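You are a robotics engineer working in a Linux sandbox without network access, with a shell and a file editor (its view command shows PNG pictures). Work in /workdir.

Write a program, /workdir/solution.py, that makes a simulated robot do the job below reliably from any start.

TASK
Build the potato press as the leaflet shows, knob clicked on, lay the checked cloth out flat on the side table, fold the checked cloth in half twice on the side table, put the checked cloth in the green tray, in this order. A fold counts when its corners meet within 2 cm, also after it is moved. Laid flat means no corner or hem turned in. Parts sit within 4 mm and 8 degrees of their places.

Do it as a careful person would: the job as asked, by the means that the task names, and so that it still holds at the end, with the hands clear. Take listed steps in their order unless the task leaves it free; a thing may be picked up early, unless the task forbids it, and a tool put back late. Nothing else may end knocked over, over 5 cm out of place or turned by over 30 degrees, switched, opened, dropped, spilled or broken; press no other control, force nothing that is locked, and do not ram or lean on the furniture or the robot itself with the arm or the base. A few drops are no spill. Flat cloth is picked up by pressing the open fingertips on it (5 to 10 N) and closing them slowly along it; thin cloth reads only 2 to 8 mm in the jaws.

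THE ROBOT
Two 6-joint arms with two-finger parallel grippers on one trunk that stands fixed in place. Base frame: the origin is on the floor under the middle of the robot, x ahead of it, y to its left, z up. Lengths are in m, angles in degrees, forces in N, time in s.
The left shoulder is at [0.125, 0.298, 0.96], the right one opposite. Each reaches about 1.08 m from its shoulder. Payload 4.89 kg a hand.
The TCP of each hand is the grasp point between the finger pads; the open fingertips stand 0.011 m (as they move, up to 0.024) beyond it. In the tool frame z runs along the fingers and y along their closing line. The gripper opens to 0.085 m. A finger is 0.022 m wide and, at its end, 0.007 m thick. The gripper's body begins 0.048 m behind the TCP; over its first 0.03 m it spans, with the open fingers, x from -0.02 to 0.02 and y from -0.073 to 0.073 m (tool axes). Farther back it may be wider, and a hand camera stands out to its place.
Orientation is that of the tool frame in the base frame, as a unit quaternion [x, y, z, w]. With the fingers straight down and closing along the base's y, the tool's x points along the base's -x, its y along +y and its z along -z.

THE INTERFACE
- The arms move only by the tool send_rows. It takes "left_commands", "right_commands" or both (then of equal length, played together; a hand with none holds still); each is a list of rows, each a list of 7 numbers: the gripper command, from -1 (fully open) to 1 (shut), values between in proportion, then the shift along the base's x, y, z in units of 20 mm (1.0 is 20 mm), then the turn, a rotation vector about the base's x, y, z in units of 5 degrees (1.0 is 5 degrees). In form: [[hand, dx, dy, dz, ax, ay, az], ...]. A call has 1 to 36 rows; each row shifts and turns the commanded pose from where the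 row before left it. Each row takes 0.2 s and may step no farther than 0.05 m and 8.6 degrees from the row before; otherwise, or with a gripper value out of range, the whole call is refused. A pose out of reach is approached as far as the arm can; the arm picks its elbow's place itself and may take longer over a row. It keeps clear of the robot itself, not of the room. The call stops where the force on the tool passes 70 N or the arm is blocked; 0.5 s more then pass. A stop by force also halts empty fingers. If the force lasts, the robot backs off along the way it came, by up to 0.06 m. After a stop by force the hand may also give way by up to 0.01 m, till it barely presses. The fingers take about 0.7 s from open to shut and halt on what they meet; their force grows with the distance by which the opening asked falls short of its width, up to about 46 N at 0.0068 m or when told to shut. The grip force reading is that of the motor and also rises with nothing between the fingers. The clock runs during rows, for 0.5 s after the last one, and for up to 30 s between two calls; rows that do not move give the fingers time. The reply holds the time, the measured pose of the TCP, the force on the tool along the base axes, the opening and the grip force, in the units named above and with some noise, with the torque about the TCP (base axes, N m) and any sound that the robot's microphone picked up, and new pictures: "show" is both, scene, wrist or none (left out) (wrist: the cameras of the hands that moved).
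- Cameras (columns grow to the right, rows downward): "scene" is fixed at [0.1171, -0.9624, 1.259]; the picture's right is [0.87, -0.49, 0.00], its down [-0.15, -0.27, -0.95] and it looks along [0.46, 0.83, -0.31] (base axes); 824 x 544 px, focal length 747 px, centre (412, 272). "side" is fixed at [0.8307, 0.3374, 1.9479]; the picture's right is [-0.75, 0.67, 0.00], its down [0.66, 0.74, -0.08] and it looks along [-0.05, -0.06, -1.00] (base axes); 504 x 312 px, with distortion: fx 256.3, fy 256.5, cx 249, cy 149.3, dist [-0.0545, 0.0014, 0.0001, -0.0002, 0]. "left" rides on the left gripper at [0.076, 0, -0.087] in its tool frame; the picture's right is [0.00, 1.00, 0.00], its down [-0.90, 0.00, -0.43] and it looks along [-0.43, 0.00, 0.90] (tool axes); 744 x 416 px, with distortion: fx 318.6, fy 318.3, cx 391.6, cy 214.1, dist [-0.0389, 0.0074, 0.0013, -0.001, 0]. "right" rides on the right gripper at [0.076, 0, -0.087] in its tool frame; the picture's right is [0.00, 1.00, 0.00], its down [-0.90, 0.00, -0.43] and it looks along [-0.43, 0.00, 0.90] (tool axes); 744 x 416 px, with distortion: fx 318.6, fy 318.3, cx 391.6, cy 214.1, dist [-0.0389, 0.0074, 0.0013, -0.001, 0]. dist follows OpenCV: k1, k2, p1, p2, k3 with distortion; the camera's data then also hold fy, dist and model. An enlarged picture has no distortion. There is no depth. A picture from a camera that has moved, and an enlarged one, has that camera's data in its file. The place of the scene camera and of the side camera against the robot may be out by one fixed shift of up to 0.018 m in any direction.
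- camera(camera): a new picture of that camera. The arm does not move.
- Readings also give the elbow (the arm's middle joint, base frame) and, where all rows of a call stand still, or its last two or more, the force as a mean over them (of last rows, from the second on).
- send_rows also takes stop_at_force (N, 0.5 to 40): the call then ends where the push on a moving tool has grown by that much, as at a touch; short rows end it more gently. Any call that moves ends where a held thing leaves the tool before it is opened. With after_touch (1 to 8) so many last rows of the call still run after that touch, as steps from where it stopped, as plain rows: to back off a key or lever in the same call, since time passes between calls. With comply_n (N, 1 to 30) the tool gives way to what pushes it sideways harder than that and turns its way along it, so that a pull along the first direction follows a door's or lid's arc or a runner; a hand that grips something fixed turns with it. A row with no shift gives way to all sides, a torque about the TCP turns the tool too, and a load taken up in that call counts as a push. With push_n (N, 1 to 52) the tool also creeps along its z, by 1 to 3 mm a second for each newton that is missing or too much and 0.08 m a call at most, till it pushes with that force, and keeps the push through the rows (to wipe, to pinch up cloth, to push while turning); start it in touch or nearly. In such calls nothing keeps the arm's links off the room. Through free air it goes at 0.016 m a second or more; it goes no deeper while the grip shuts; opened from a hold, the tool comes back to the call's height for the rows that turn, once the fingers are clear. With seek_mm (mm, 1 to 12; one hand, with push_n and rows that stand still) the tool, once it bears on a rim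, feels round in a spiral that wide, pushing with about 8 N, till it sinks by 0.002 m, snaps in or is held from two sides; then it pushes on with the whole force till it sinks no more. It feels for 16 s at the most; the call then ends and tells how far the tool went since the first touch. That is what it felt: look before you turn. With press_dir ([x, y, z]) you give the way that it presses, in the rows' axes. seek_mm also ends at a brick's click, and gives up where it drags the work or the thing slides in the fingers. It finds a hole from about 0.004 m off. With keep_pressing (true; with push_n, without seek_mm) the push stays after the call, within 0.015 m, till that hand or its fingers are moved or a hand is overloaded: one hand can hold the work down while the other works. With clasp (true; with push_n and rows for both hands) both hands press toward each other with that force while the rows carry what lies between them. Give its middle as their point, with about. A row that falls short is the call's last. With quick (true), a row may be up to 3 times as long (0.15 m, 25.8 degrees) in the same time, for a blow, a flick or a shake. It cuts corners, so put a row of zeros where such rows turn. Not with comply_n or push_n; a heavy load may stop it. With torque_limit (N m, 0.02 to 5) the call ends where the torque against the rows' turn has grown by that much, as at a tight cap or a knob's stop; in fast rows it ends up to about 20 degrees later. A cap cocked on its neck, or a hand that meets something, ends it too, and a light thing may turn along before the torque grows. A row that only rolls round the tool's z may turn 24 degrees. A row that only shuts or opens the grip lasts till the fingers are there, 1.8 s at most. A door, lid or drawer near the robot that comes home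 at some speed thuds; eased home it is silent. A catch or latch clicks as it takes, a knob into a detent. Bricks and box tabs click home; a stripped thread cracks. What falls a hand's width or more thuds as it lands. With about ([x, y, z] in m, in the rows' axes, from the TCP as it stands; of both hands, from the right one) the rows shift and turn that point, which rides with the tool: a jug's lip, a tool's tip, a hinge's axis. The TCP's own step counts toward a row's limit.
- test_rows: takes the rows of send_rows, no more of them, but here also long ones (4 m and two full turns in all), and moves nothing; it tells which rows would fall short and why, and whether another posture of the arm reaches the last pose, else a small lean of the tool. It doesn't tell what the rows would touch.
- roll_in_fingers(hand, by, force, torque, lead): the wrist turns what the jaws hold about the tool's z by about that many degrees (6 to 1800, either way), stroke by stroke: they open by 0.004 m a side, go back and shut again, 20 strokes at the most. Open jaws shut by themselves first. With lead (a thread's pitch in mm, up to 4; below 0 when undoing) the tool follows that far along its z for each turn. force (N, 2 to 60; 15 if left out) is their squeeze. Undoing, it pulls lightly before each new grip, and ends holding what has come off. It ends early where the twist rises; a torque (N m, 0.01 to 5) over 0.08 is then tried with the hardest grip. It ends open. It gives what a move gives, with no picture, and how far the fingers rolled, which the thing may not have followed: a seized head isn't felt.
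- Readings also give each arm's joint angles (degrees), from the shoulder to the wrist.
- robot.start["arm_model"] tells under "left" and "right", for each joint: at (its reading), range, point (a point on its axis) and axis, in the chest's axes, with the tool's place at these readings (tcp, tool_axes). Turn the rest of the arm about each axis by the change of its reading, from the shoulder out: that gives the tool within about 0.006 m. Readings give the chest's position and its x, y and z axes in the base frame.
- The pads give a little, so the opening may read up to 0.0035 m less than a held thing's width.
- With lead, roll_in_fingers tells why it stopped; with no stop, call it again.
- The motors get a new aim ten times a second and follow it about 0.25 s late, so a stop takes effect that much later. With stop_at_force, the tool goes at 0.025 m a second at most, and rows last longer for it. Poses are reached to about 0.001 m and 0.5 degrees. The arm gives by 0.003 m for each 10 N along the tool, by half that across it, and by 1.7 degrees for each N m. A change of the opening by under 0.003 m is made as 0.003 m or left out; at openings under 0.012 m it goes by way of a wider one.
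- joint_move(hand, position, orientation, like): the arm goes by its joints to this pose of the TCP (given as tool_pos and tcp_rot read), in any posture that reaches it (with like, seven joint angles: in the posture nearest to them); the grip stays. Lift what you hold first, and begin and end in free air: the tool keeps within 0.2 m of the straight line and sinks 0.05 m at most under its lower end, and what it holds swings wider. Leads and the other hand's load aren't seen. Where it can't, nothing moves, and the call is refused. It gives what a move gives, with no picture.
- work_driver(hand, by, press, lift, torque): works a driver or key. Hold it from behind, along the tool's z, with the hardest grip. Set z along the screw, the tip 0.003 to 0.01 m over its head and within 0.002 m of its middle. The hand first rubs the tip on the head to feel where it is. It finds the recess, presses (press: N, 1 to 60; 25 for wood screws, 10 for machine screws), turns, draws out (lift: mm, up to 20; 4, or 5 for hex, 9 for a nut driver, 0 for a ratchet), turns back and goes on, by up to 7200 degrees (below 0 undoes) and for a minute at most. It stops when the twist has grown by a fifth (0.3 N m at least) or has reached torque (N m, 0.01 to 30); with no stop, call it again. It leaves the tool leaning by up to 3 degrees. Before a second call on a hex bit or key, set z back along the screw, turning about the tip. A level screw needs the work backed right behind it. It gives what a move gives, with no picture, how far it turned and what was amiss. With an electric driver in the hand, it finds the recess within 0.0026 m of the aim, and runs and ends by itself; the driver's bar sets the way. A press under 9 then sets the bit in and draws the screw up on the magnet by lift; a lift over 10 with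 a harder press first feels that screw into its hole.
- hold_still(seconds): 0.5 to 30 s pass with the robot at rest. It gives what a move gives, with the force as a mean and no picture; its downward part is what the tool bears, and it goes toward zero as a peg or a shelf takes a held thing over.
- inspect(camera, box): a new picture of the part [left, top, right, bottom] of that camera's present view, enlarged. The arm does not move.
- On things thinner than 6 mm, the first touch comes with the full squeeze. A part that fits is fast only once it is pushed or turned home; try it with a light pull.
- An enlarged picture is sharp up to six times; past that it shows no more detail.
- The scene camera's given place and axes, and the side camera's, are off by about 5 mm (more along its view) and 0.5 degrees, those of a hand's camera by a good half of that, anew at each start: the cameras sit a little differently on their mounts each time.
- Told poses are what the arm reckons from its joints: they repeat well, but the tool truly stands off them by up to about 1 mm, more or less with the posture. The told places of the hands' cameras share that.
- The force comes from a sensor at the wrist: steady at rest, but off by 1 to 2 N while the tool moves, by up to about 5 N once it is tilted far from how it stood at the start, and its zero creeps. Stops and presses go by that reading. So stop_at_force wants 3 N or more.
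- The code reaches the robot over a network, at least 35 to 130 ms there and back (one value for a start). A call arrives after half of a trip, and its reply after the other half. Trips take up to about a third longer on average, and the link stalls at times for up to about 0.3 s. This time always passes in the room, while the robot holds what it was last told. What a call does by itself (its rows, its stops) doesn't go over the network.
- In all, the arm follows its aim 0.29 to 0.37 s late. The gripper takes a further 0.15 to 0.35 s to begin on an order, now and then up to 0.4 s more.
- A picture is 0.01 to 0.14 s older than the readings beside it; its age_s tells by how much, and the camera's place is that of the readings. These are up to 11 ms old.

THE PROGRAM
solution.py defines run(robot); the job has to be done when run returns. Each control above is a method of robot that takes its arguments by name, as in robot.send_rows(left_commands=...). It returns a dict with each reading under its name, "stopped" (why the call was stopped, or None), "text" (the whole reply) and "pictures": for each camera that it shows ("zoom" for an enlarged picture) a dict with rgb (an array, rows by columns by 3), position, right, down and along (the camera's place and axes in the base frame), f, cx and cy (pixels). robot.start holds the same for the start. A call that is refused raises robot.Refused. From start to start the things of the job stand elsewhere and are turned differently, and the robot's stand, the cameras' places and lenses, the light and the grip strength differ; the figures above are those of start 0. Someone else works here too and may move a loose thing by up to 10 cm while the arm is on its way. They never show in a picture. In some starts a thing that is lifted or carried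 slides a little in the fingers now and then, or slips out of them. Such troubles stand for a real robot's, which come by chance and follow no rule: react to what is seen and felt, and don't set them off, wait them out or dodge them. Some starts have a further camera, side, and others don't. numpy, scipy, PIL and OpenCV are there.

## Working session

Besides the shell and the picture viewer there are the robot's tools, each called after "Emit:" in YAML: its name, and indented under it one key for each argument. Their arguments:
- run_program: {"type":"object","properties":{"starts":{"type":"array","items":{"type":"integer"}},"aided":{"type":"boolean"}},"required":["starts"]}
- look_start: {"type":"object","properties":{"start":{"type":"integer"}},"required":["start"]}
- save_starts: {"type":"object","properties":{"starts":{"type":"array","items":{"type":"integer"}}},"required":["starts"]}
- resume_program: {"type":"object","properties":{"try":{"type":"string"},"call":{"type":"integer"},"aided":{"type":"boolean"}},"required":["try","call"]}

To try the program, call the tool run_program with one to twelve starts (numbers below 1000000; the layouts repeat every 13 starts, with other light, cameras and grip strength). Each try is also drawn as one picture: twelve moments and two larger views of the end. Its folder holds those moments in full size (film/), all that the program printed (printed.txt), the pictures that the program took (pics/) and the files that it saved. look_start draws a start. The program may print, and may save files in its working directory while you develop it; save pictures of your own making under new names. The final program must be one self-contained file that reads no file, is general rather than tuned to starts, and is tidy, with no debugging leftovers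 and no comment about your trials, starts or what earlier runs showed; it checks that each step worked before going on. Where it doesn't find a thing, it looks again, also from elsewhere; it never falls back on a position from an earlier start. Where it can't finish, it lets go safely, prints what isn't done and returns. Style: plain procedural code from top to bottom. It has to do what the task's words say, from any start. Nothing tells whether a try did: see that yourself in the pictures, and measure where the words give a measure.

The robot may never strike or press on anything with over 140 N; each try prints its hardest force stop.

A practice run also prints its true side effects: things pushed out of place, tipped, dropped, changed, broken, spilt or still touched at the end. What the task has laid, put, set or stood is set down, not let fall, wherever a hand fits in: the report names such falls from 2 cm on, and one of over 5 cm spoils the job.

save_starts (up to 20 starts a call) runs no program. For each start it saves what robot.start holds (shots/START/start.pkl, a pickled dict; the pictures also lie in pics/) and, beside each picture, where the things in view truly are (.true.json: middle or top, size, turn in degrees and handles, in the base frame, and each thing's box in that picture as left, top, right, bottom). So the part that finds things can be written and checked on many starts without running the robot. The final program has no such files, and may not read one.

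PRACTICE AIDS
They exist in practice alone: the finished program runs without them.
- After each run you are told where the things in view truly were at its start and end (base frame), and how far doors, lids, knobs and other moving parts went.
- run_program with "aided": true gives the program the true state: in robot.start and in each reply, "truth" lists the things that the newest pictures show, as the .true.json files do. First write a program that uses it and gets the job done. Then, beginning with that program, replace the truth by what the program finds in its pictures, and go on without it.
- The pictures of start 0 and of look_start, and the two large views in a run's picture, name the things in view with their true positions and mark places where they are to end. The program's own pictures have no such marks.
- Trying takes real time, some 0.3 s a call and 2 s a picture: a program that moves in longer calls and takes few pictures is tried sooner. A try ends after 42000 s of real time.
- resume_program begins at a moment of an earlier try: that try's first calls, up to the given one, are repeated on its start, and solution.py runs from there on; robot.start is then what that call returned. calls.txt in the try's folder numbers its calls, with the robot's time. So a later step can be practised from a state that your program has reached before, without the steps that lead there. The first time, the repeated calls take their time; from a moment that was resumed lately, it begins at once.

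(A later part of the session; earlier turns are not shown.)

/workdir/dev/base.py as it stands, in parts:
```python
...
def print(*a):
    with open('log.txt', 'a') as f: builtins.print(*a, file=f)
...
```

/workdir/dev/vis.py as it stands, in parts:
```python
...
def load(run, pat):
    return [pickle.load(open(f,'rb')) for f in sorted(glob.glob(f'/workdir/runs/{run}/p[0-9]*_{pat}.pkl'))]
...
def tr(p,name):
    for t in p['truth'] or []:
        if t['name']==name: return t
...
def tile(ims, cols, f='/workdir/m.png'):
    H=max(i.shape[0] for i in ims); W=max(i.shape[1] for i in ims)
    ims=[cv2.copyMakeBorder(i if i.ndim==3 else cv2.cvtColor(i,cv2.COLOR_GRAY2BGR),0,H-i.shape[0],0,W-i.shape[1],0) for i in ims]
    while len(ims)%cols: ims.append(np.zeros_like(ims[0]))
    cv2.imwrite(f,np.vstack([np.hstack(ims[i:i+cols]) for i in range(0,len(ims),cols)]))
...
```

View /workdir/m.png

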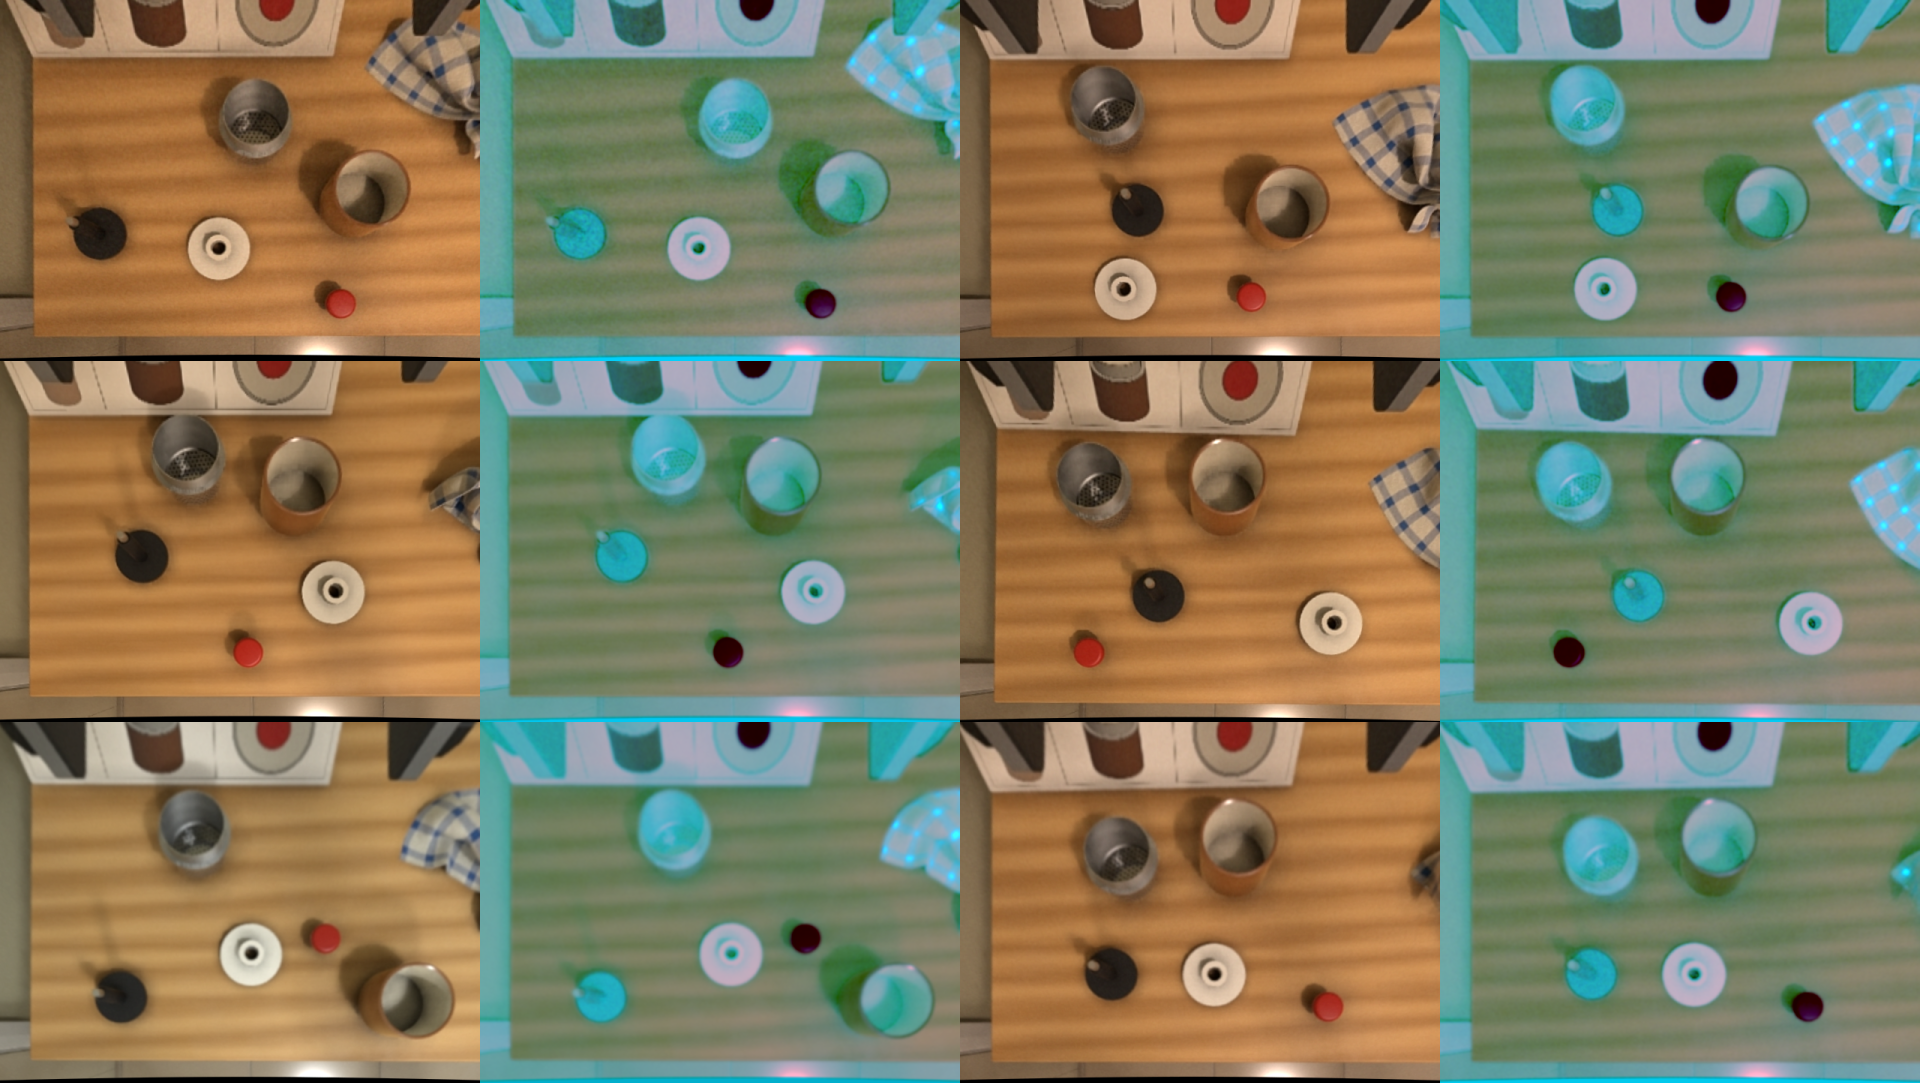

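```bash
mkdir -p /workdir/src; cd /workdir
cat > src/10_head.py <<'E'
"""Build the potato press, spread the checked cloth, fold it twice and lay it in the green tray.

Lengths are in metres and angles in degrees, in the base frame. Poses are poses of the fingertips.
"""
import cv2
import numpy as np
from scipy.optimize import least_squares
from scipy.spatial.transform import Rotation

HANDS = ("left", "right")
SIDE = {"left": 1, "right": -1}
TIP = 0.024            # how far the shut fingertips stand beyond the TCP
OPEN = 0.085           # widest opening of the fingers
TABLE = 0.74           # height of the side table
CLOTH = 0.333          # side of the cloth
TRAY = 0.23            # outer side of the tray
RIM = 0.025            # height of the tray's rim
FLOOR = TABLE + 0.004  # height of the tray's floor

# How the round things look from above. rings: (height, radius) of the circles that make the outline;
# patch: radii between which the colour is taken; colour: see colours(); edge: weights of red, green
# and blue under which the thing is brighter than what lies round it.
PALE, DARK, RED, BRIGHT = (-1, 0, 1), (-1, 0, 0), (1, -1, 0), (0, 1, 0)
LOOKS = {
    "beaker": dict(rings=[(0.075, 0.0427)], patch=(0, 0.038), colour=(0.42, 0.18, -0.2), edge=PALE),
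    "sieve": dict(rings=[(0.046, 0.047), (0.07, 0.0405)], patch=(0, 0.038), colour=(0.6, 0.22, -0.5), edge=PALE),
    "plunger": dict(rings=[(0.009, 0.036), (0.0, 0.036)], patch=(0.012, 0.031), colour=(0.55, 0.19, -1.2), edge=DARK),
    "lid": dict(rings=[(0.009, 0.0445)], patch=(0.022, 0.04), colour=(0.62, 0.23, 0.45), edge=PALE),
    "knob": dict(rings=[(0.026, 0.02)], patch=(0, 0.015), colour=(-0.7, -0.9, -0.9), edge=RED),
    "filled sieve": dict(rings=[(0.046, 0.047), (0.07, 0.0405)], patch=(0, 0.038), colour=(0.58, 0.21, -1.1), edge=PALE),
    "pin": dict(rings=[(0.098, 0.005)], edge=BRIGHT),
}

state = {}


class Unfinished(Exception):
    """A step could not be done."""


# ---------------------------------------------------------------- geometry

def unit(v):
    return np.asarray(v, float) / np.linalg.norm(v)


def heading(v):
    return float(np.degrees(np.arctan2(v[1], v[0])))


def along(angle):
    return np.stack([np.cos(np.radians(angle)), np.sin(np.radians(angle))], -1)


def wrap(angle, period=360):
    return (angle + period / 2) % period - period / 2


def distance(a, b):
    return float(np.linalg.norm(np.subtract(a, b)))


E
cat > src/20_vision.py <<'E'
# ---------------------------------------------------------------- pictures

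def remounted(picture, error):
    """The picture with its camera shifted and turned by the error of its mount, in its own axes."""
    axes = np.array([picture["right"], picture["down"], picture["along"]], float).T
    right, down, ahead = (axes @ Rotation.from_rotvec(error[3:]).as_matrix()).T
    return dict(picture, position=picture["position"] + axes @ error[:3], right=right, down=down, along=ahead)


def project(picture, xy, z):
    """Pixels at which points at height z show."""
    xy = np.asarray(xy, float)
    ray = np.concatenate([xy, np.full_like(xy[..., :1], z)], -1) - picture["position"]
    depth = np.maximum(ray @ picture["along"], 1e-3)
    x, y = ray @ picture["right"] / depth, ray @ picture["down"] / depth
    k1, k2, p1, p2, _ = picture.get("dist", (0, 0, 0, 0, 0))
    r2 = np.minimum(x * x + y * y, 3.0)
    gain = 1 + k1 * r2 + k2 * r2 * r2
    x, y = x * gain + 2 * p1 * x * y + p2 * (r2 + 2 * x * x), y * gain + p1 * (r2 + 2 * y * y) + 2 * p2 * x * y
    return np.stack([x * picture["f"] + picture["cx"], y * picture.get("fy", picture["f"]) + picture["cy"]], -1)


def unproject(picture, pixels, z):
    """Where pixels of an enlarged picture lie at height z."""
    x, y = ((pixels - [picture["cx"], picture["cy"]]) / picture["f"]).T
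    ray = np.outer(x, picture["right"]) + np.outer(y, picture["down"]) + picture["along"]
    return picture["position"][:2] + ray[:, :2] * ((z - picture["position"][2]) / ray[:, 2:])


def sample(picture, xy, z):
    """Colours of a grid of points at height z; NaN where the picture does not show them."""
    pixels = project(picture, xy, z).astype(np.float32)
    rgb = np.asarray(picture["rgb"], np.float32)
    return cv2.remap(rgb, pixels[..., 0], pixels[..., 1], cv2.INTER_LINEAR, borderValue=(np.nan,) * 3)


def grid(middle, half, step):
    """Points of a square in the base's x (rows) and y (columns)."""
    offsets = np.arange(-half, half, step)
    return np.stack(np.meshgrid(middle[0] + offsets, middle[1] + offsets, indexing="ij"), -1)


def wood_colour(picture):
    """Colour of the table top in this picture: that of its most common orange."""
    rgb = cv2.blur(np.asarray(picture["rgb"], np.float32), (5, 5))[::4, ::4].reshape(-1, 3) + 2
    blue, green = np.log(rgb[:, 2] / rgb[:, 0]), np.log(rgb[:, 1] / rgb[:, 0])
    orange = (blue < -0.55) & (green > -0.6) & (green < -0.1) & (rgb[:, 0] > 0.4 * np.percentile(rgb[:, 0], 95))
    if orange.sum() < 50:
        return np.median(rgb, 0)
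    orange &= blue < np.percentile(blue[orange], 25) + 0.2
    return np.median(rgb[orange], 0)


def colours(picture, xy, z):
    """Blue over red, green over red and brightness, as logarithms against the table top."""
    rgb = (cv2.GaussianBlur(sample(picture, xy, z), (0, 0), 0.8) + 2) / wood_colour(picture)
    logs = np.log(rgb)
    return np.stack([logs[..., 2] - logs[..., 0], logs[..., 1] - logs[..., 0], logs[..., 1]], -1)


def ring_mean(values, inner, outer, step):
    offsets = np.arange(-int(outer / step), int(outer / step) + 1) * step
    radius = np.hypot(*np.meshgrid(offsets, offsets))
    kernel = ((radius >= inner) & (radius <= outer)).astype(np.float32)
    return cv2.filter2D(values.astype(np.float32), -1, kernel / kernel.sum(), borderType=cv2.BORDER_CONSTANT)


def spot(picture, name, rise=0.0):
    """The place on the table that looks most like a round thing, and how much so (0 to 1)."""
    look, step = LOOKS[name], 0.002
    height, radius = look["rings"][0]
    xy = grid(picture["position"][:2] + 0.15 * picture["along"][:2], 0.45, step)
    seen = np.nan_to_num(colours(picture, xy, TABLE + rise + height))
    own = seen[..., 1] < -0.4 if name == "knob" else seen[..., 0] > 0.2
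    filled = ring_mean(own, *look["patch"], step)
    free = 1 - ring_mean(own, radius + 0.003, radius + 0.009, step)
    spread = (0.6, 0.4, 0.8) if name == "knob" else (0.2, 0.15, 0.4)
    off = (ring_mean(seen, *look["patch"], step) - look["colour"]) / spread
    wood = (np.abs(seen[..., 0]) < 0.25) & (np.abs(seen[..., 1]) < 0.15) & (seen[..., 2] != 0)
    on_table = np.clip(ring_mean(wood, radius + 0.006, radius + 0.03, step) * 2.5, 0, 1)
    score = filled ** 2 * free * on_table * np.exp(-0.5 * (off ** 2).sum(-1))
    best = np.unravel_index(np.argmax(score), score.shape)
    return xy[best], float(score[best])


def outline(picture, name, middle, rise=0.0, search=0.012):
    """Fit a round thing's outline. Gives its middle, the share of the outline found, and its pixels."""
    look = LOOKS[name]
    eye = picture["position"]
    z = TABLE + rise + look["rings"][0][0]
    scales = np.array([(eye[2] - z) / (eye[2] - TABLE - rise - height) for height, _ in look["rings"]])
    radii = scales * [radius for _, radius in look["rings"]]
    normals = along(np.arange(0, 360, 4.0))
    weights = np.array(look["edge"]) / wood_colour(picture)
    middle = np.array(middle, float)
    for reach in (search, search / 2, search / 5):
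        middles = eye[:2] + np.outer(scales, middle - eye[:2])
        outermost = np.argmax(normals @ middles.T + radii, 1)
        points = middles[outermost] + radii[outermost, None] * normals
        steps = np.arange(-reach - 0.001, reach + 0.001, 0.0002)
        profiles = sample(picture, points[:, None] + steps[:, None] * normals[:, None], z) @ weights
        fall = -np.gradient(cv2.GaussianBlur(profiles, (0, 0), sigmaX=2.5, sigmaY=0.6), axis=1)
        fall = np.nan_to_num(fall)[:, 5:-5]
        offsets, strength = steps[5:-5][np.argmax(fall, 1)], fall.max(1)
        usable = strength > max(0.0015, 0.15 * np.percentile(strength, 80))
        if usable.sum() < 15:
            return middle, 0.0, None
        fit = least_squares(lambda v: np.append((normals @ v[:2] + v[2] - offsets)[usable], 1.5 * v[2]),
                            np.zeros(3), loss="soft_l1" if reach == search else "cauchy", f_scale=reach / 8).x
        middle += fit[:2]
    good = usable & (np.abs(normals @ fit[:2] + fit[2] - offsets) < 0.0008)
    state['dr'] = fit[2]
    if abs(fit[2]) > 0.002:
        return middle, 0.0, None
    return middle, float(good.mean()), project(picture, (points + offsets[:, None] * normals)[good], z)


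def mount_error(views, middle):
    """The error of the camera's mount under which all views of the lid agree, and what misfit stays."""
    height, radius = LOOKS["lid"]["rings"][0]

    def misfit(v):
        rims = [unproject(remounted(picture, v[:6]), pixels, TABLE + height) for picture, pixels in views]
        return np.concatenate([np.linalg.norm(rim - v[6:8], axis=1) - radius - v[8] for rim in rims])

    prior = np.array([0.4, 0.4, 0.4, 0.2, 0.2, 0.2, 0, 0, 3])
    fit = least_squares(lambda v: np.append(misfit(v), prior * v), [0, 0, 0, 0, 0, 0, *middle, 0], x_scale=0.001).x
    state['fit'] = fit
    return fit[:6], float(np.sqrt(np.mean(misfit(fit) ** 2)))


E
cat > dev/lib.py <<'E'
import sys,glob; sys.path.insert(0,'/workdir/dev')
from vis import load,tr,bgr,tile,rect,bright,pickle,os
exec(''.join(open(f).read() for f in sorted(glob.glob('/workdir/src/*.py'))))
def arr(p): return dict(p, **{k:np.array(p[k],float) for k in ('position','right','down','along')})
E
cat > dev/t4.py <<'E'
from lib import *
import time
NM=dict(beaker='press beaker',sieve='press sieve',plunger='press plunger',lid='guide lid',knob='press knob')
for run in [f'012_start{n}' for n in range(1,13)]+[f'009_start{n}' for n in (0,21)]:
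    p=arr(load(run,'over')[0]); out=[]; t=time.time()
    for k,n in NM.items():
        c,s=spot(p,k); out.append('%s %.2f %2d'%(k[:3],s,1000*distance(c,tr(p,n)['centre'][:2])))
    print(run,*out,'%.2fs'%(time.time()-t),sep=' | ')
for n in (0,2,4,5,6,7,9,10,11,12,21):
    run=f'009_start{n}'; views=[]
    P=[arr(p) for p in load(run,'cal')]; c0=np.array(tr(P[0],'guide lid')['centre'][:2])
    for p in P:
        c,s=spot(p,'lid'); c,q,px=outline(p,'lid',c); views.append((p,px))
    e,r=mount_error(views,c0)
    print(run,'err',(e[:3]*1000).round(1),np.degrees(e[3:]).round(2),'rms %.2f'%(r*1000),'c',((state['fit'][6:8]-c0)*1000).round(1),'dr %.2f'%(state['fit'][8]*1000))
    out=[]
    for pic,k,tn,rise in (('sieveA','sieve','sieve',0),('plungerA','plunger','plunger',0),('lidA','lid','lid',0),('knobA','knob','knob',0),('sieveE','beaker','beaker',0),('plungerE','sieve','sieve',.03),('lidE','filled sieve','sieve',.03),('lidE','pin','plunger',.033),('knobE','lid','lid',.094),('knobE','pin','plunger',.033)):
        for p in load(run,pic)[-1:]:
            p=remounted(arr(p),e); T=np.array(tr(p,NM[tn])['centre'][:2])
            c,s=spot(p,k,rise) if k!='pin' else (c,1)
            c,q,px=outline(p,k,c,rise,0.004 if k=='pin' else 0.012)
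            out.append('%s %.1f/%.1f %+.1f %+.1f r%+.1f'%(k[:3],s,q,*((c-T)*1000),state['dr']*1000))
    print('   ',' | '.join(out))
E
cd dev; python t4.py
```

```text
012_start1 | bea 0.83  5 | sie 0.70  2 | plu 0.89  3 | lid 0.99  4 | kno 0.89  5 | 0.58s
012_start2 | bea 0.73 11 | sie 0.77  8 | plu 0.77  6 | lid 0.98  5 | kno 0.89  7 | 0.57s
012_start3 | bea 0.88 11 | sie 0.73  7 | plu 0.81  5 | lid 0.92  6 | kno 0.93  5 | 0.58s
012_start4 | bea 0.69  9 | sie 0.76  4 | plu 0.97  4 | lid 0.96  4 | kno 0.99  5 | 0.58s
012_start5 | bea 0.72  4 | sie 0.80  2 | plu 0.92  1 | lid 0.99  0 | kno 0.94  6 | 0.58s
012_start6 | bea 0.83  4 | sie 0.79  3 | plu 0.87  3 | lid 0.97  5 | kno 0.99  3 | 0.58s
012_start7 | bea 0.83 12 | sie 0.69  3 | plu 0.90  5 | lid 0.96  7 | kno 0.99  5 | 0.57s
012_start8 | bea 0.66  1 | sie 0.72  2 | plu 0.99  4 | lid 0.97  0 | kno 0.87  3 | 0.58s
012_start9 | bea 0.85  5 | sie 0.75  5 | plu 1.00  9 | lid 0.99 10 | kno 0.88 10 | 0.58s
012_start10 | bea 0.85  3 | sie 0.70  6 | plu 0.99  4 | lid 0.98  2 | kno 0.94  5 | 0.57s
012_start11 | bea 0.87  3 | sie 0.75  4 | plu 0.98  2 | lid 1.00  1 | kno 0.99  6 | 0.57s
012_start12 | bea 0.90  4 | sie 0.74  3 | plu 0.98  4 | lid 0.98  4 | kno 0.98  2 | 0.58s
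009_start0 | bea 0.86  6 | sie 0.73  6 | plu 1.00  4 | lid 0.97  5 | kno 0.98  6 | 0.55s
009_start21 | bea 0.67  7 | sie 0.74  4 | plu 0.98  0 | lid 1.00  3 | kno 0.93  3 | 0.60sTraceback (most recent call last):
  File "/workdir/dev/t4.py", line 14, in <module>
    e,r=mount_error(views,c0)
        ~~~~~~~~~~~^^^^^^^^^^
  File "<string>", line 189, in mount_error
    return func(*args, **kwargs)
    vector_fun = VectorFunction(
        fun_wrapped,
    ...<6 lines>...
        workers=workers
    )
    self._update_fun()
    ~~~~~~~~~~~~~~~~^^
    self.f = self.fun_wrapped(xp_copy(self.x))
             ~~~~~~~~~~~~~~~~^^^^^^^^^^^^^^^^^
    return np.atleast_1d(self.fun(x))
                         ~~~~~~~~^^^
    return self.f(x, *self.args, **self.kwargs)
           ~~~~~~^^^^^^^^^^^^^^^^^^^^^^^^^^^^^^
  File "<string>", line 189, in <lambda>
  File "<string>", line 185, in misfit
  File "<string>", line 87, in unproject
TypeError: unsupported operand type(s) for -: 'NoneType' and 'list'
```

```bash
cd /workdir/dev; cat > t5.py <<'E'
from lib import *
ims=[]
for n in (0,2):
  for p in load(f'009_start{n}','cal'):
    p=arr(p); c0=np.array(tr(p,'guide lid')['centre'][:2])
    c,s=spot(p,'lid'); state['dr']=9; c2,q,px=outline(p,'lid',c); print(wood_colour(p),(c-c0).round(4),s,(c2-c0).round(4),q,state['dr'])
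    im=bgr(p)
    for u in project(p,c2+0.0445*along(np.arange(0,360,10)),0.749): cv2.circle(im,tuple(int(x) for x in u),1,(0,0,255),-1)
    ims.append(cv2.resize(im,None,fx=.64,fy=.64))
tile(ims,4)
E
python t5.py
```

```text
[134.88  91.12  49.92] [0.0036 0.0065] 0.9897403279976024 [0.0029 0.0031] 0.0 -0.0021462734728801107
[125.68  84.04  44.68] [-0.0006  0.0017] 0.9470988109395059 [0.0025 0.001 ] 0.0 -0.002215440665163441
[124.96  84.56  46.52] [-0.0023 -0.0083] 0.9904865937663067 [-0.0002 -0.0049] 0.0 -0.002201893219858961
[121.24  81.4   44.36] [-0.0013 -0.0063] 0.8303986784270643 [-0.0003 -0.0027] 0.0 -0.002259446089410986
[160.92 107.2   59.04] [0.0041 0.0063] 0.9687124136844452 [0.0046 0.0019] 0.7888888888888889 -0.0013943818835746827
[137.48  90.28  47.44] [0.0026 0.0025] 0.956951955850554 [0.0045 0.0023] 1.0 -0.0010718423372175242
[144.08  95.2   51.72] [-0.0043 -0.0068] 0.9921195662246709 [-0.0031 -0.0042] 1.0 -0.0013854384478396559
[143.28  95.4   52.28] [-0.0018 -0.0036] 0.9984432169629299 [-0.0024 -0.0043] 1.0 -0.0010794609468791102
```

View /workdir/m.png

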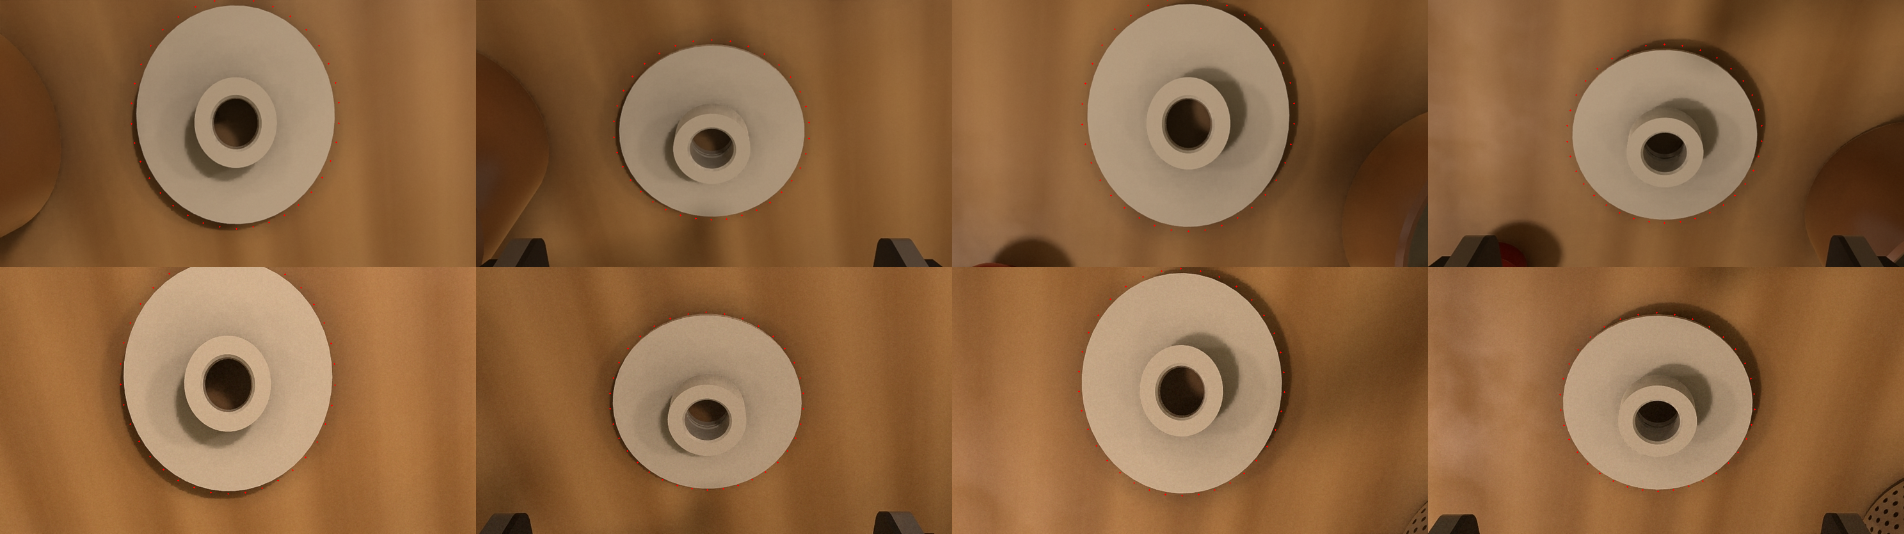

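```bash
cd /workdir; ls; ls src dev runs
```

```text
dev
m.png
m1.png
m2.png
pics
runs
shots
solution.py
src
start0
dev:
base.py
e1.py
e10.py
e11.py
e2.py
e3.py
e4.py
e5.py
e6.py
e7.py
e8.py
e9.py
lib.py
mock.py
mont.py
sheet.py
sum.py
t1.py
t2.py
t3.py
t4.py
t5.py
vis.py

runs:
002_start0
003_start0
004_start0
004_start1
004_start12
004_start3
004_start4
004_start7
005_start0
005_start1
005_start10
005_start12
005_start2
005_start3
005_start7
005_start8
006_start0
006_start1
006_start13
006_start14
006_start16
006_start21
006_start26
006_start27
006_start29
006_start3
006_start34
006_start8
007_start0
007_start1
007_start13
007_start14
007_start16
007_start21
007_start26
007_start27
007_start29
007_start3
007_start34
007_start8
008_start0
008_start1
008_start13
008_start14
008_start16
008_start21
008_start26
008_start27
008_start29
008_start3
008_start34
008_start8
009_start0
009_start10
009_start11
009_start12
009_start2
009_start21
009_start4
009_start5
009_start50
009_start6
009_start7
009_start9
010_start0
010_start1
010_start13
010_start14
010_start16
010_start21
010_start26
010_start27
010_start29
010_start3
010_start34
010_start8
011_start0
011_start1
011_start13
011_start14
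011_start16
011_start21
011_start26
011_start27
011_start29
011_start3
011_start34
011_start8
012_start1
012_start10
012_start11
012_start12
012_start2
012_start3
012_start4
012_start5
012_start6
012_start7
012_start8
012_start9

src:
10_head.py
20_vision.py
```

```bash
cd /workdir; cat src/10_head.py src/20_vision.py; cat dev/lib.py; cat dev/t4.py
```

```text
"""Build the potato press, spread the checked cloth, fold it twice and lay it in the green tray.

Lengths are in metres and angles in degrees, in the base frame. Poses are poses of the fingertips.
"""
import cv2
import numpy as np
from scipy.optimize import least_squares
from scipy.spatial.transform import Rotation

HANDS = ("left", "right")
SIDE = {"left": 1, "right": -1}
TIP = 0.024            # how far the shut fingertips stand beyond the TCP
OPEN = 0.085           # widest opening of the fingers
TABLE = 0.74           # height of the side table
CLOTH = 0.333          # side of the cloth
TRAY = 0.23            # outer side of the tray
RIM = 0.025            # height of the tray's rim
FLOOR = TABLE + 0.004  # height of the tray's floor

# How the round things look from above. rings: (height, radius) of the circles that make the outline;
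# patch: radii between which the colour is taken; colour: see colours(); edge: weights of red, green
# and blue under which the thing is brighter than what lies round it.
PALE, DARK, RED, BRIGHT = (-1, 0, 1), (-1, 0, 0), (1, -1, 0), (0, 1, 0)
LOOKS = {
    "beaker": dict(rings=[(0.075, 0.0427)], patch=(0, 0.038), colour=(0.42, 0.18, -0.2), edge=PALE),
    "sieve": dict(rings=[(0.046, 0.047), (0.07, 0.0405)], patch=(0, 0.038), colour=(0.6, 0.22, -0.5), edge=PALE),
    "plunger": dict(rings=[(0.009, 0.036), (0.0, 0.036)], patch=(0.012, 0.031), colour=(0.55, 0.19, -1.2), edge=DARK),
    "lid": dict(rings=[(0.009, 0.0445)], patch=(0.022, 0.04), colour=(0.62, 0.23, 0.45), edge=PALE),
    "knob": dict(rings=[(0.026, 0.02)], patch=(0, 0.015), colour=(-0.7, -0.9, -0.9), edge=RED),
    "filled sieve": dict(rings=[(0.046, 0.047), (0.07, 0.0405)], patch=(0, 0.038), colour=(0.58, 0.21, -1.1), edge=PALE),
    "pin": dict(rings=[(0.098, 0.005)], edge=BRIGHT),
}

state = {}


class Unfinished(Exception):
    """A step could not be done."""


# ---------------------------------------------------------------- geometry

def unit(v):
    return np.asarray(v, float) / np.linalg.norm(v)


def heading(v):
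    return float(np.degrees(np.arctan2(v[1], v[0])))


def along(angle):
    return np.stack([np.cos(np.radians(angle)), np.sin(np.radians(angle))], -1)


def wrap(angle, period=360):
    return (angle + period / 2) % period - period / 2


def distance(a, b):
    return float(np.linalg.norm(np.subtract(a, b)))


# ---------------------------------------------------------------- pictures

def remounted(picture, error):
    """The picture with its camera shifted and turned by the error of its mount, in its own axes."""
    axes = np.array([picture["right"], picture["down"], picture["along"]], float).T
    right, down, ahead = (axes @ Rotation.from_rotvec(error[3:]).as_matrix()).T
    return dict(picture, position=picture["position"] + axes @ error[:3], right=right, down=down, along=ahead)


def project(picture, xy, z):
    """Pixels at which points at height z show."""
    xy = np.asarray(xy, float)
    ray = np.concatenate([xy, np.full_like(xy[..., :1], z)], -1) - picture["position"]
    depth = np.maximum(ray @ picture["along"], 1e-3)
    x, y = ray @ picture["right"] / depth, ray @ picture["down"] / depth
    k1, k2, p1, p2, _ = picture.get("dist", (0, 0, 0, 0, 0))
    r2 = np.minimum(x * x + y * y, 3.0)
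    gain = 1 + k1 * r2 + k2 * r2 * r2
    x, y = x * gain + 2 * p1 * x * y + p2 * (r2 + 2 * x * x), y * gain + p1 * (r2 + 2 * y * y) + 2 * p2 * x * y
    return np.stack([x * picture["f"] + picture["cx"], y * picture.get("fy", picture["f"]) + picture["cy"]], -1)


def unproject(picture, pixels, z):
    """Where pixels of an enlarged picture lie at height z."""
    x, y = ((pixels - [picture["cx"], picture["cy"]]) / picture["f"]).T
    ray = np.outer(x, picture["right"]) + np.outer(y, picture["down"]) + picture["along"]
    return picture["position"][:2] + ray[:, :2] * ((z - picture["position"][2]) / ray[:, 2:])


def sample(picture, xy, z):
    """Colours of a grid of points at height z; NaN where the picture does not show them."""
    pixels = project(picture, xy, z).astype(np.float32)
    rgb = np.asarray(picture["rgb"], np.float32)
    return cv2.remap(rgb, pixels[..., 0], pixels[..., 1], cv2.INTER_LINEAR, borderValue=(np.nan,) * 3)


def grid(middle, half, step):
    """Points of a square in the base's x (rows) and y (columns)."""
    offsets = np.arange(-half, half, step)
    return np.stack(np.meshgrid(middle[0] + offsets, middle[1] + offsets, indexing="ij"), -1)


def wood_colour(picture):
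    """Colour of the table top in this picture: that of its most common orange."""
    rgb = cv2.blur(np.asarray(picture["rgb"], np.float32), (5, 5))[::4, ::4].reshape(-1, 3) + 2
    blue, green = np.log(rgb[:, 2] / rgb[:, 0]), np.log(rgb[:, 1] / rgb[:, 0])
    orange = (blue < -0.55) & (green > -0.6) & (green < -0.1) & (rgb[:, 0] > 0.4 * np.percentile(rgb[:, 0], 95))
    if orange.sum() < 50:
        return np.median(rgb, 0)
    orange &= blue < np.percentile(blue[orange], 25) + 0.2
    return np.median(rgb[orange], 0)


def colours(picture, xy, z):
    """Blue over red, green over red and brightness, as logarithms against the table top."""
    rgb = (cv2.GaussianBlur(sample(picture, xy, z), (0, 0), 0.8) + 2) / wood_colour(picture)
    logs = np.log(rgb)
    return np.stack([logs[..., 2] - logs[..., 0], logs[..., 1] - logs[..., 0], logs[..., 1]], -1)


def ring_mean(values, inner, outer, step):
    offsets = np.arange(-int(outer / step), int(outer / step) + 1) * step
    radius = np.hypot(*np.meshgrid(offsets, offsets))
    kernel = ((radius >= inner) & (radius <= outer)).astype(np.float32)
    return cv2.filter2D(values.astype(np.float32), -1, kernel / kernel.sum(), borderType=cv2.BORDER_CONSTANT)


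def spot(picture, name, rise=0.0):
    """The place on the table that looks most like a round thing, and how much so (0 to 1)."""
    look, step = LOOKS[name], 0.002
    height, radius = look["rings"][0]
    xy = grid(picture["position"][:2] + 0.15 * picture["along"][:2], 0.45, step)
    seen = np.nan_to_num(colours(picture, xy, TABLE + rise + height))
    own = seen[..., 1] < -0.4 if name == "knob" else seen[..., 0] > 0.2
    filled = ring_mean(own, *look["patch"], step)
    free = 1 - ring_mean(own, radius + 0.003, radius + 0.009, step)
    spread = (0.6, 0.4, 0.8) if name == "knob" else (0.2, 0.15, 0.4)
    off = (ring_mean(seen, *look["patch"], step) - look["colour"]) / spread
    wood = (np.abs(seen[..., 0]) < 0.25) & (np.abs(seen[..., 1]) < 0.15) & (seen[..., 2] != 0)
    on_table = np.clip(ring_mean(wood, radius + 0.006, radius + 0.03, step) * 2.5, 0, 1)
    score = filled ** 2 * free * on_table * np.exp(-0.5 * (off ** 2).sum(-1))
    best = np.unravel_index(np.argmax(score), score.shape)
    return xy[best], float(score[best])


def outline(picture, name, middle, rise=0.0, search=0.012):
    """Fit a round thing's outline. Gives its middle, the share of the outline found, and its pixels."""
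    look = LOOKS[name]
    eye = picture["position"]
    z = TABLE + rise + look["rings"][0][0]
    scales = np.array([(eye[2] - z) / (eye[2] - TABLE - rise - height) for height, _ in look["rings"]])
    radii = scales * [radius for _, radius in look["rings"]]
    normals = along(np.arange(0, 360, 4.0))
    weights = np.array(look["edge"]) / wood_colour(picture)
    middle = np.array(middle, float)
    for reach in (search, search / 2, search / 5):
        middles = eye[:2] + np.outer(scales, middle - eye[:2])
        outermost = np.argmax(normals @ middles.T + radii, 1)
        points = middles[outermost] + radii[outermost, None] * normals
        steps = np.arange(-reach - 0.001, reach + 0.001, 0.0002)
        profiles = sample(picture, points[:, None] + steps[:, None] * normals[:, None], z) @ weights
        fall = -np.gradient(cv2.GaussianBlur(profiles, (0, 0), sigmaX=2.5, sigmaY=0.6), axis=1)
        fall = np.nan_to_num(fall)[:, 5:-5]
        offsets, strength = steps[5:-5][np.argmax(fall, 1)], fall.max(1)
        usable = strength > max(0.0015, 0.15 * np.percentile(strength, 80))
        if usable.sum() < 15:
            return middle, 0.0, None
        fit = least_squares(lambda v: np.append((normals @ v[:2] + v[2] - offsets)[usable], 1.5 * v[2]),
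                            np.zeros(3), loss="soft_l1" if reach == search else "cauchy", f_scale=reach / 8).x
        middle += fit[:2]
    good = usable & (np.abs(normals @ fit[:2] + fit[2] - offsets) < 0.0008)
    state['dr'] = fit[2]
    if abs(fit[2]) > 0.002:
        return middle, 0.0, None
    return middle, float(good.mean()), project(picture, (points + offsets[:, None] * normals)[good], z)


def mount_error(views, middle):
    """The error of the camera's mount under which all views of the lid agree, and what misfit stays."""
    height, radius = LOOKS["lid"]["rings"][0]

    def misfit(v):
        rims = [unproject(remounted(picture, v[:6]), pixels, TABLE + height) for picture, pixels in views]
        return np.concatenate([np.linalg.norm(rim - v[6:8], axis=1) - radius - v[8] for rim in rims])

    prior = np.array([0.4, 0.4, 0.4, 0.2, 0.2, 0.2, 0, 0, 3])
    fit = least_squares(lambda v: np.append(misfit(v), prior * v), [0, 0, 0, 0, 0, 0, *middle, 0], x_scale=0.001).x
    state['fit'] = fit
    return fit[:6], float(np.sqrt(np.mean(misfit(fit) ** 2)))


import sys,glob; sys.path.insert(0,'/workdir/dev')
from vis import load,tr,bgr,tile,rect,bright,pickle,os
exec(''.join(open(f).read() for f in sorted(glob.glob('/workdir/src/*.py'))))
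def arr(p): return dict(p, **{k:np.array(p[k],float) for k in ('position','right','down','along')})
from lib import *
import time
NM=dict(beaker='press beaker',sieve='press sieve',plunger='press plunger',lid='guide lid',knob='press knob')
for run in [f'012_start{n}' for n in range(1,13)]+[f'009_start{n}' for n in (0,21)]:
    p=arr(load(run,'over')[0]); out=[]; t=time.time()
    for k,n in NM.items():
        c,s=spot(p,k); out.append('%s %.2f %2d'%(k[:3],s,1000*distance(c,tr(p,n)['centre'][:2])))
    print(run,*out,'%.2fs'%(time.time()-t),sep=' | ')
for n in (0,2,4,5,6,7,9,10,11,12,21):
    run=f'009_start{n}'; views=[]
    P=[arr(p) for p in load(run,'cal')]; c0=np.array(tr(P[0],'guide lid')['centre'][:2])
    for p in P:
        c,s=spot(p,'lid'); c,q,px=outline(p,'lid',c); views.append((p,px))
    e,r=mount_error(views,c0)
    print(run,'err',(e[:3]*1000).round(1),np.degrees(e[3:]).round(2),'rms %.2f'%(r*1000),'c',((state['fit'][6:8]-c0)*1000).round(1),'dr %.2f'%(state['fit'][8]*1000))
    out=[]
    for pic,k,tn,rise in (('sieveA','sieve','sieve',0),('plungerA','plunger','plunger',0),('lidA','lid','lid',0),('knobA','knob','knob',0),('sieveE','beaker','beaker',0),('plungerE','sieve','sieve',.03),('lidE','filled sieve','sieve',.03),('lidE','pin','plunger',.033),('knobE','lid','lid',.094),('knobE','pin','plunger',.033)):
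        for p in load(run,pic)[-1:]:
            p=remounted(arr(p),e); T=np.array(tr(p,NM[tn])['centre'][:2])
            c,s=spot(p,k,rise) if k!='pin' else (c,1)
            c,q,px=outline(p,k,c,rise,0.004 if k=='pin' else 0.012)
            out.append('%s %.1f/%.1f %+.1f %+.1f r%+.1f'%(k[:3],s,q,*((c-T)*1000),state['dr']*1000))
    print('   ',' | '.join(out))
```

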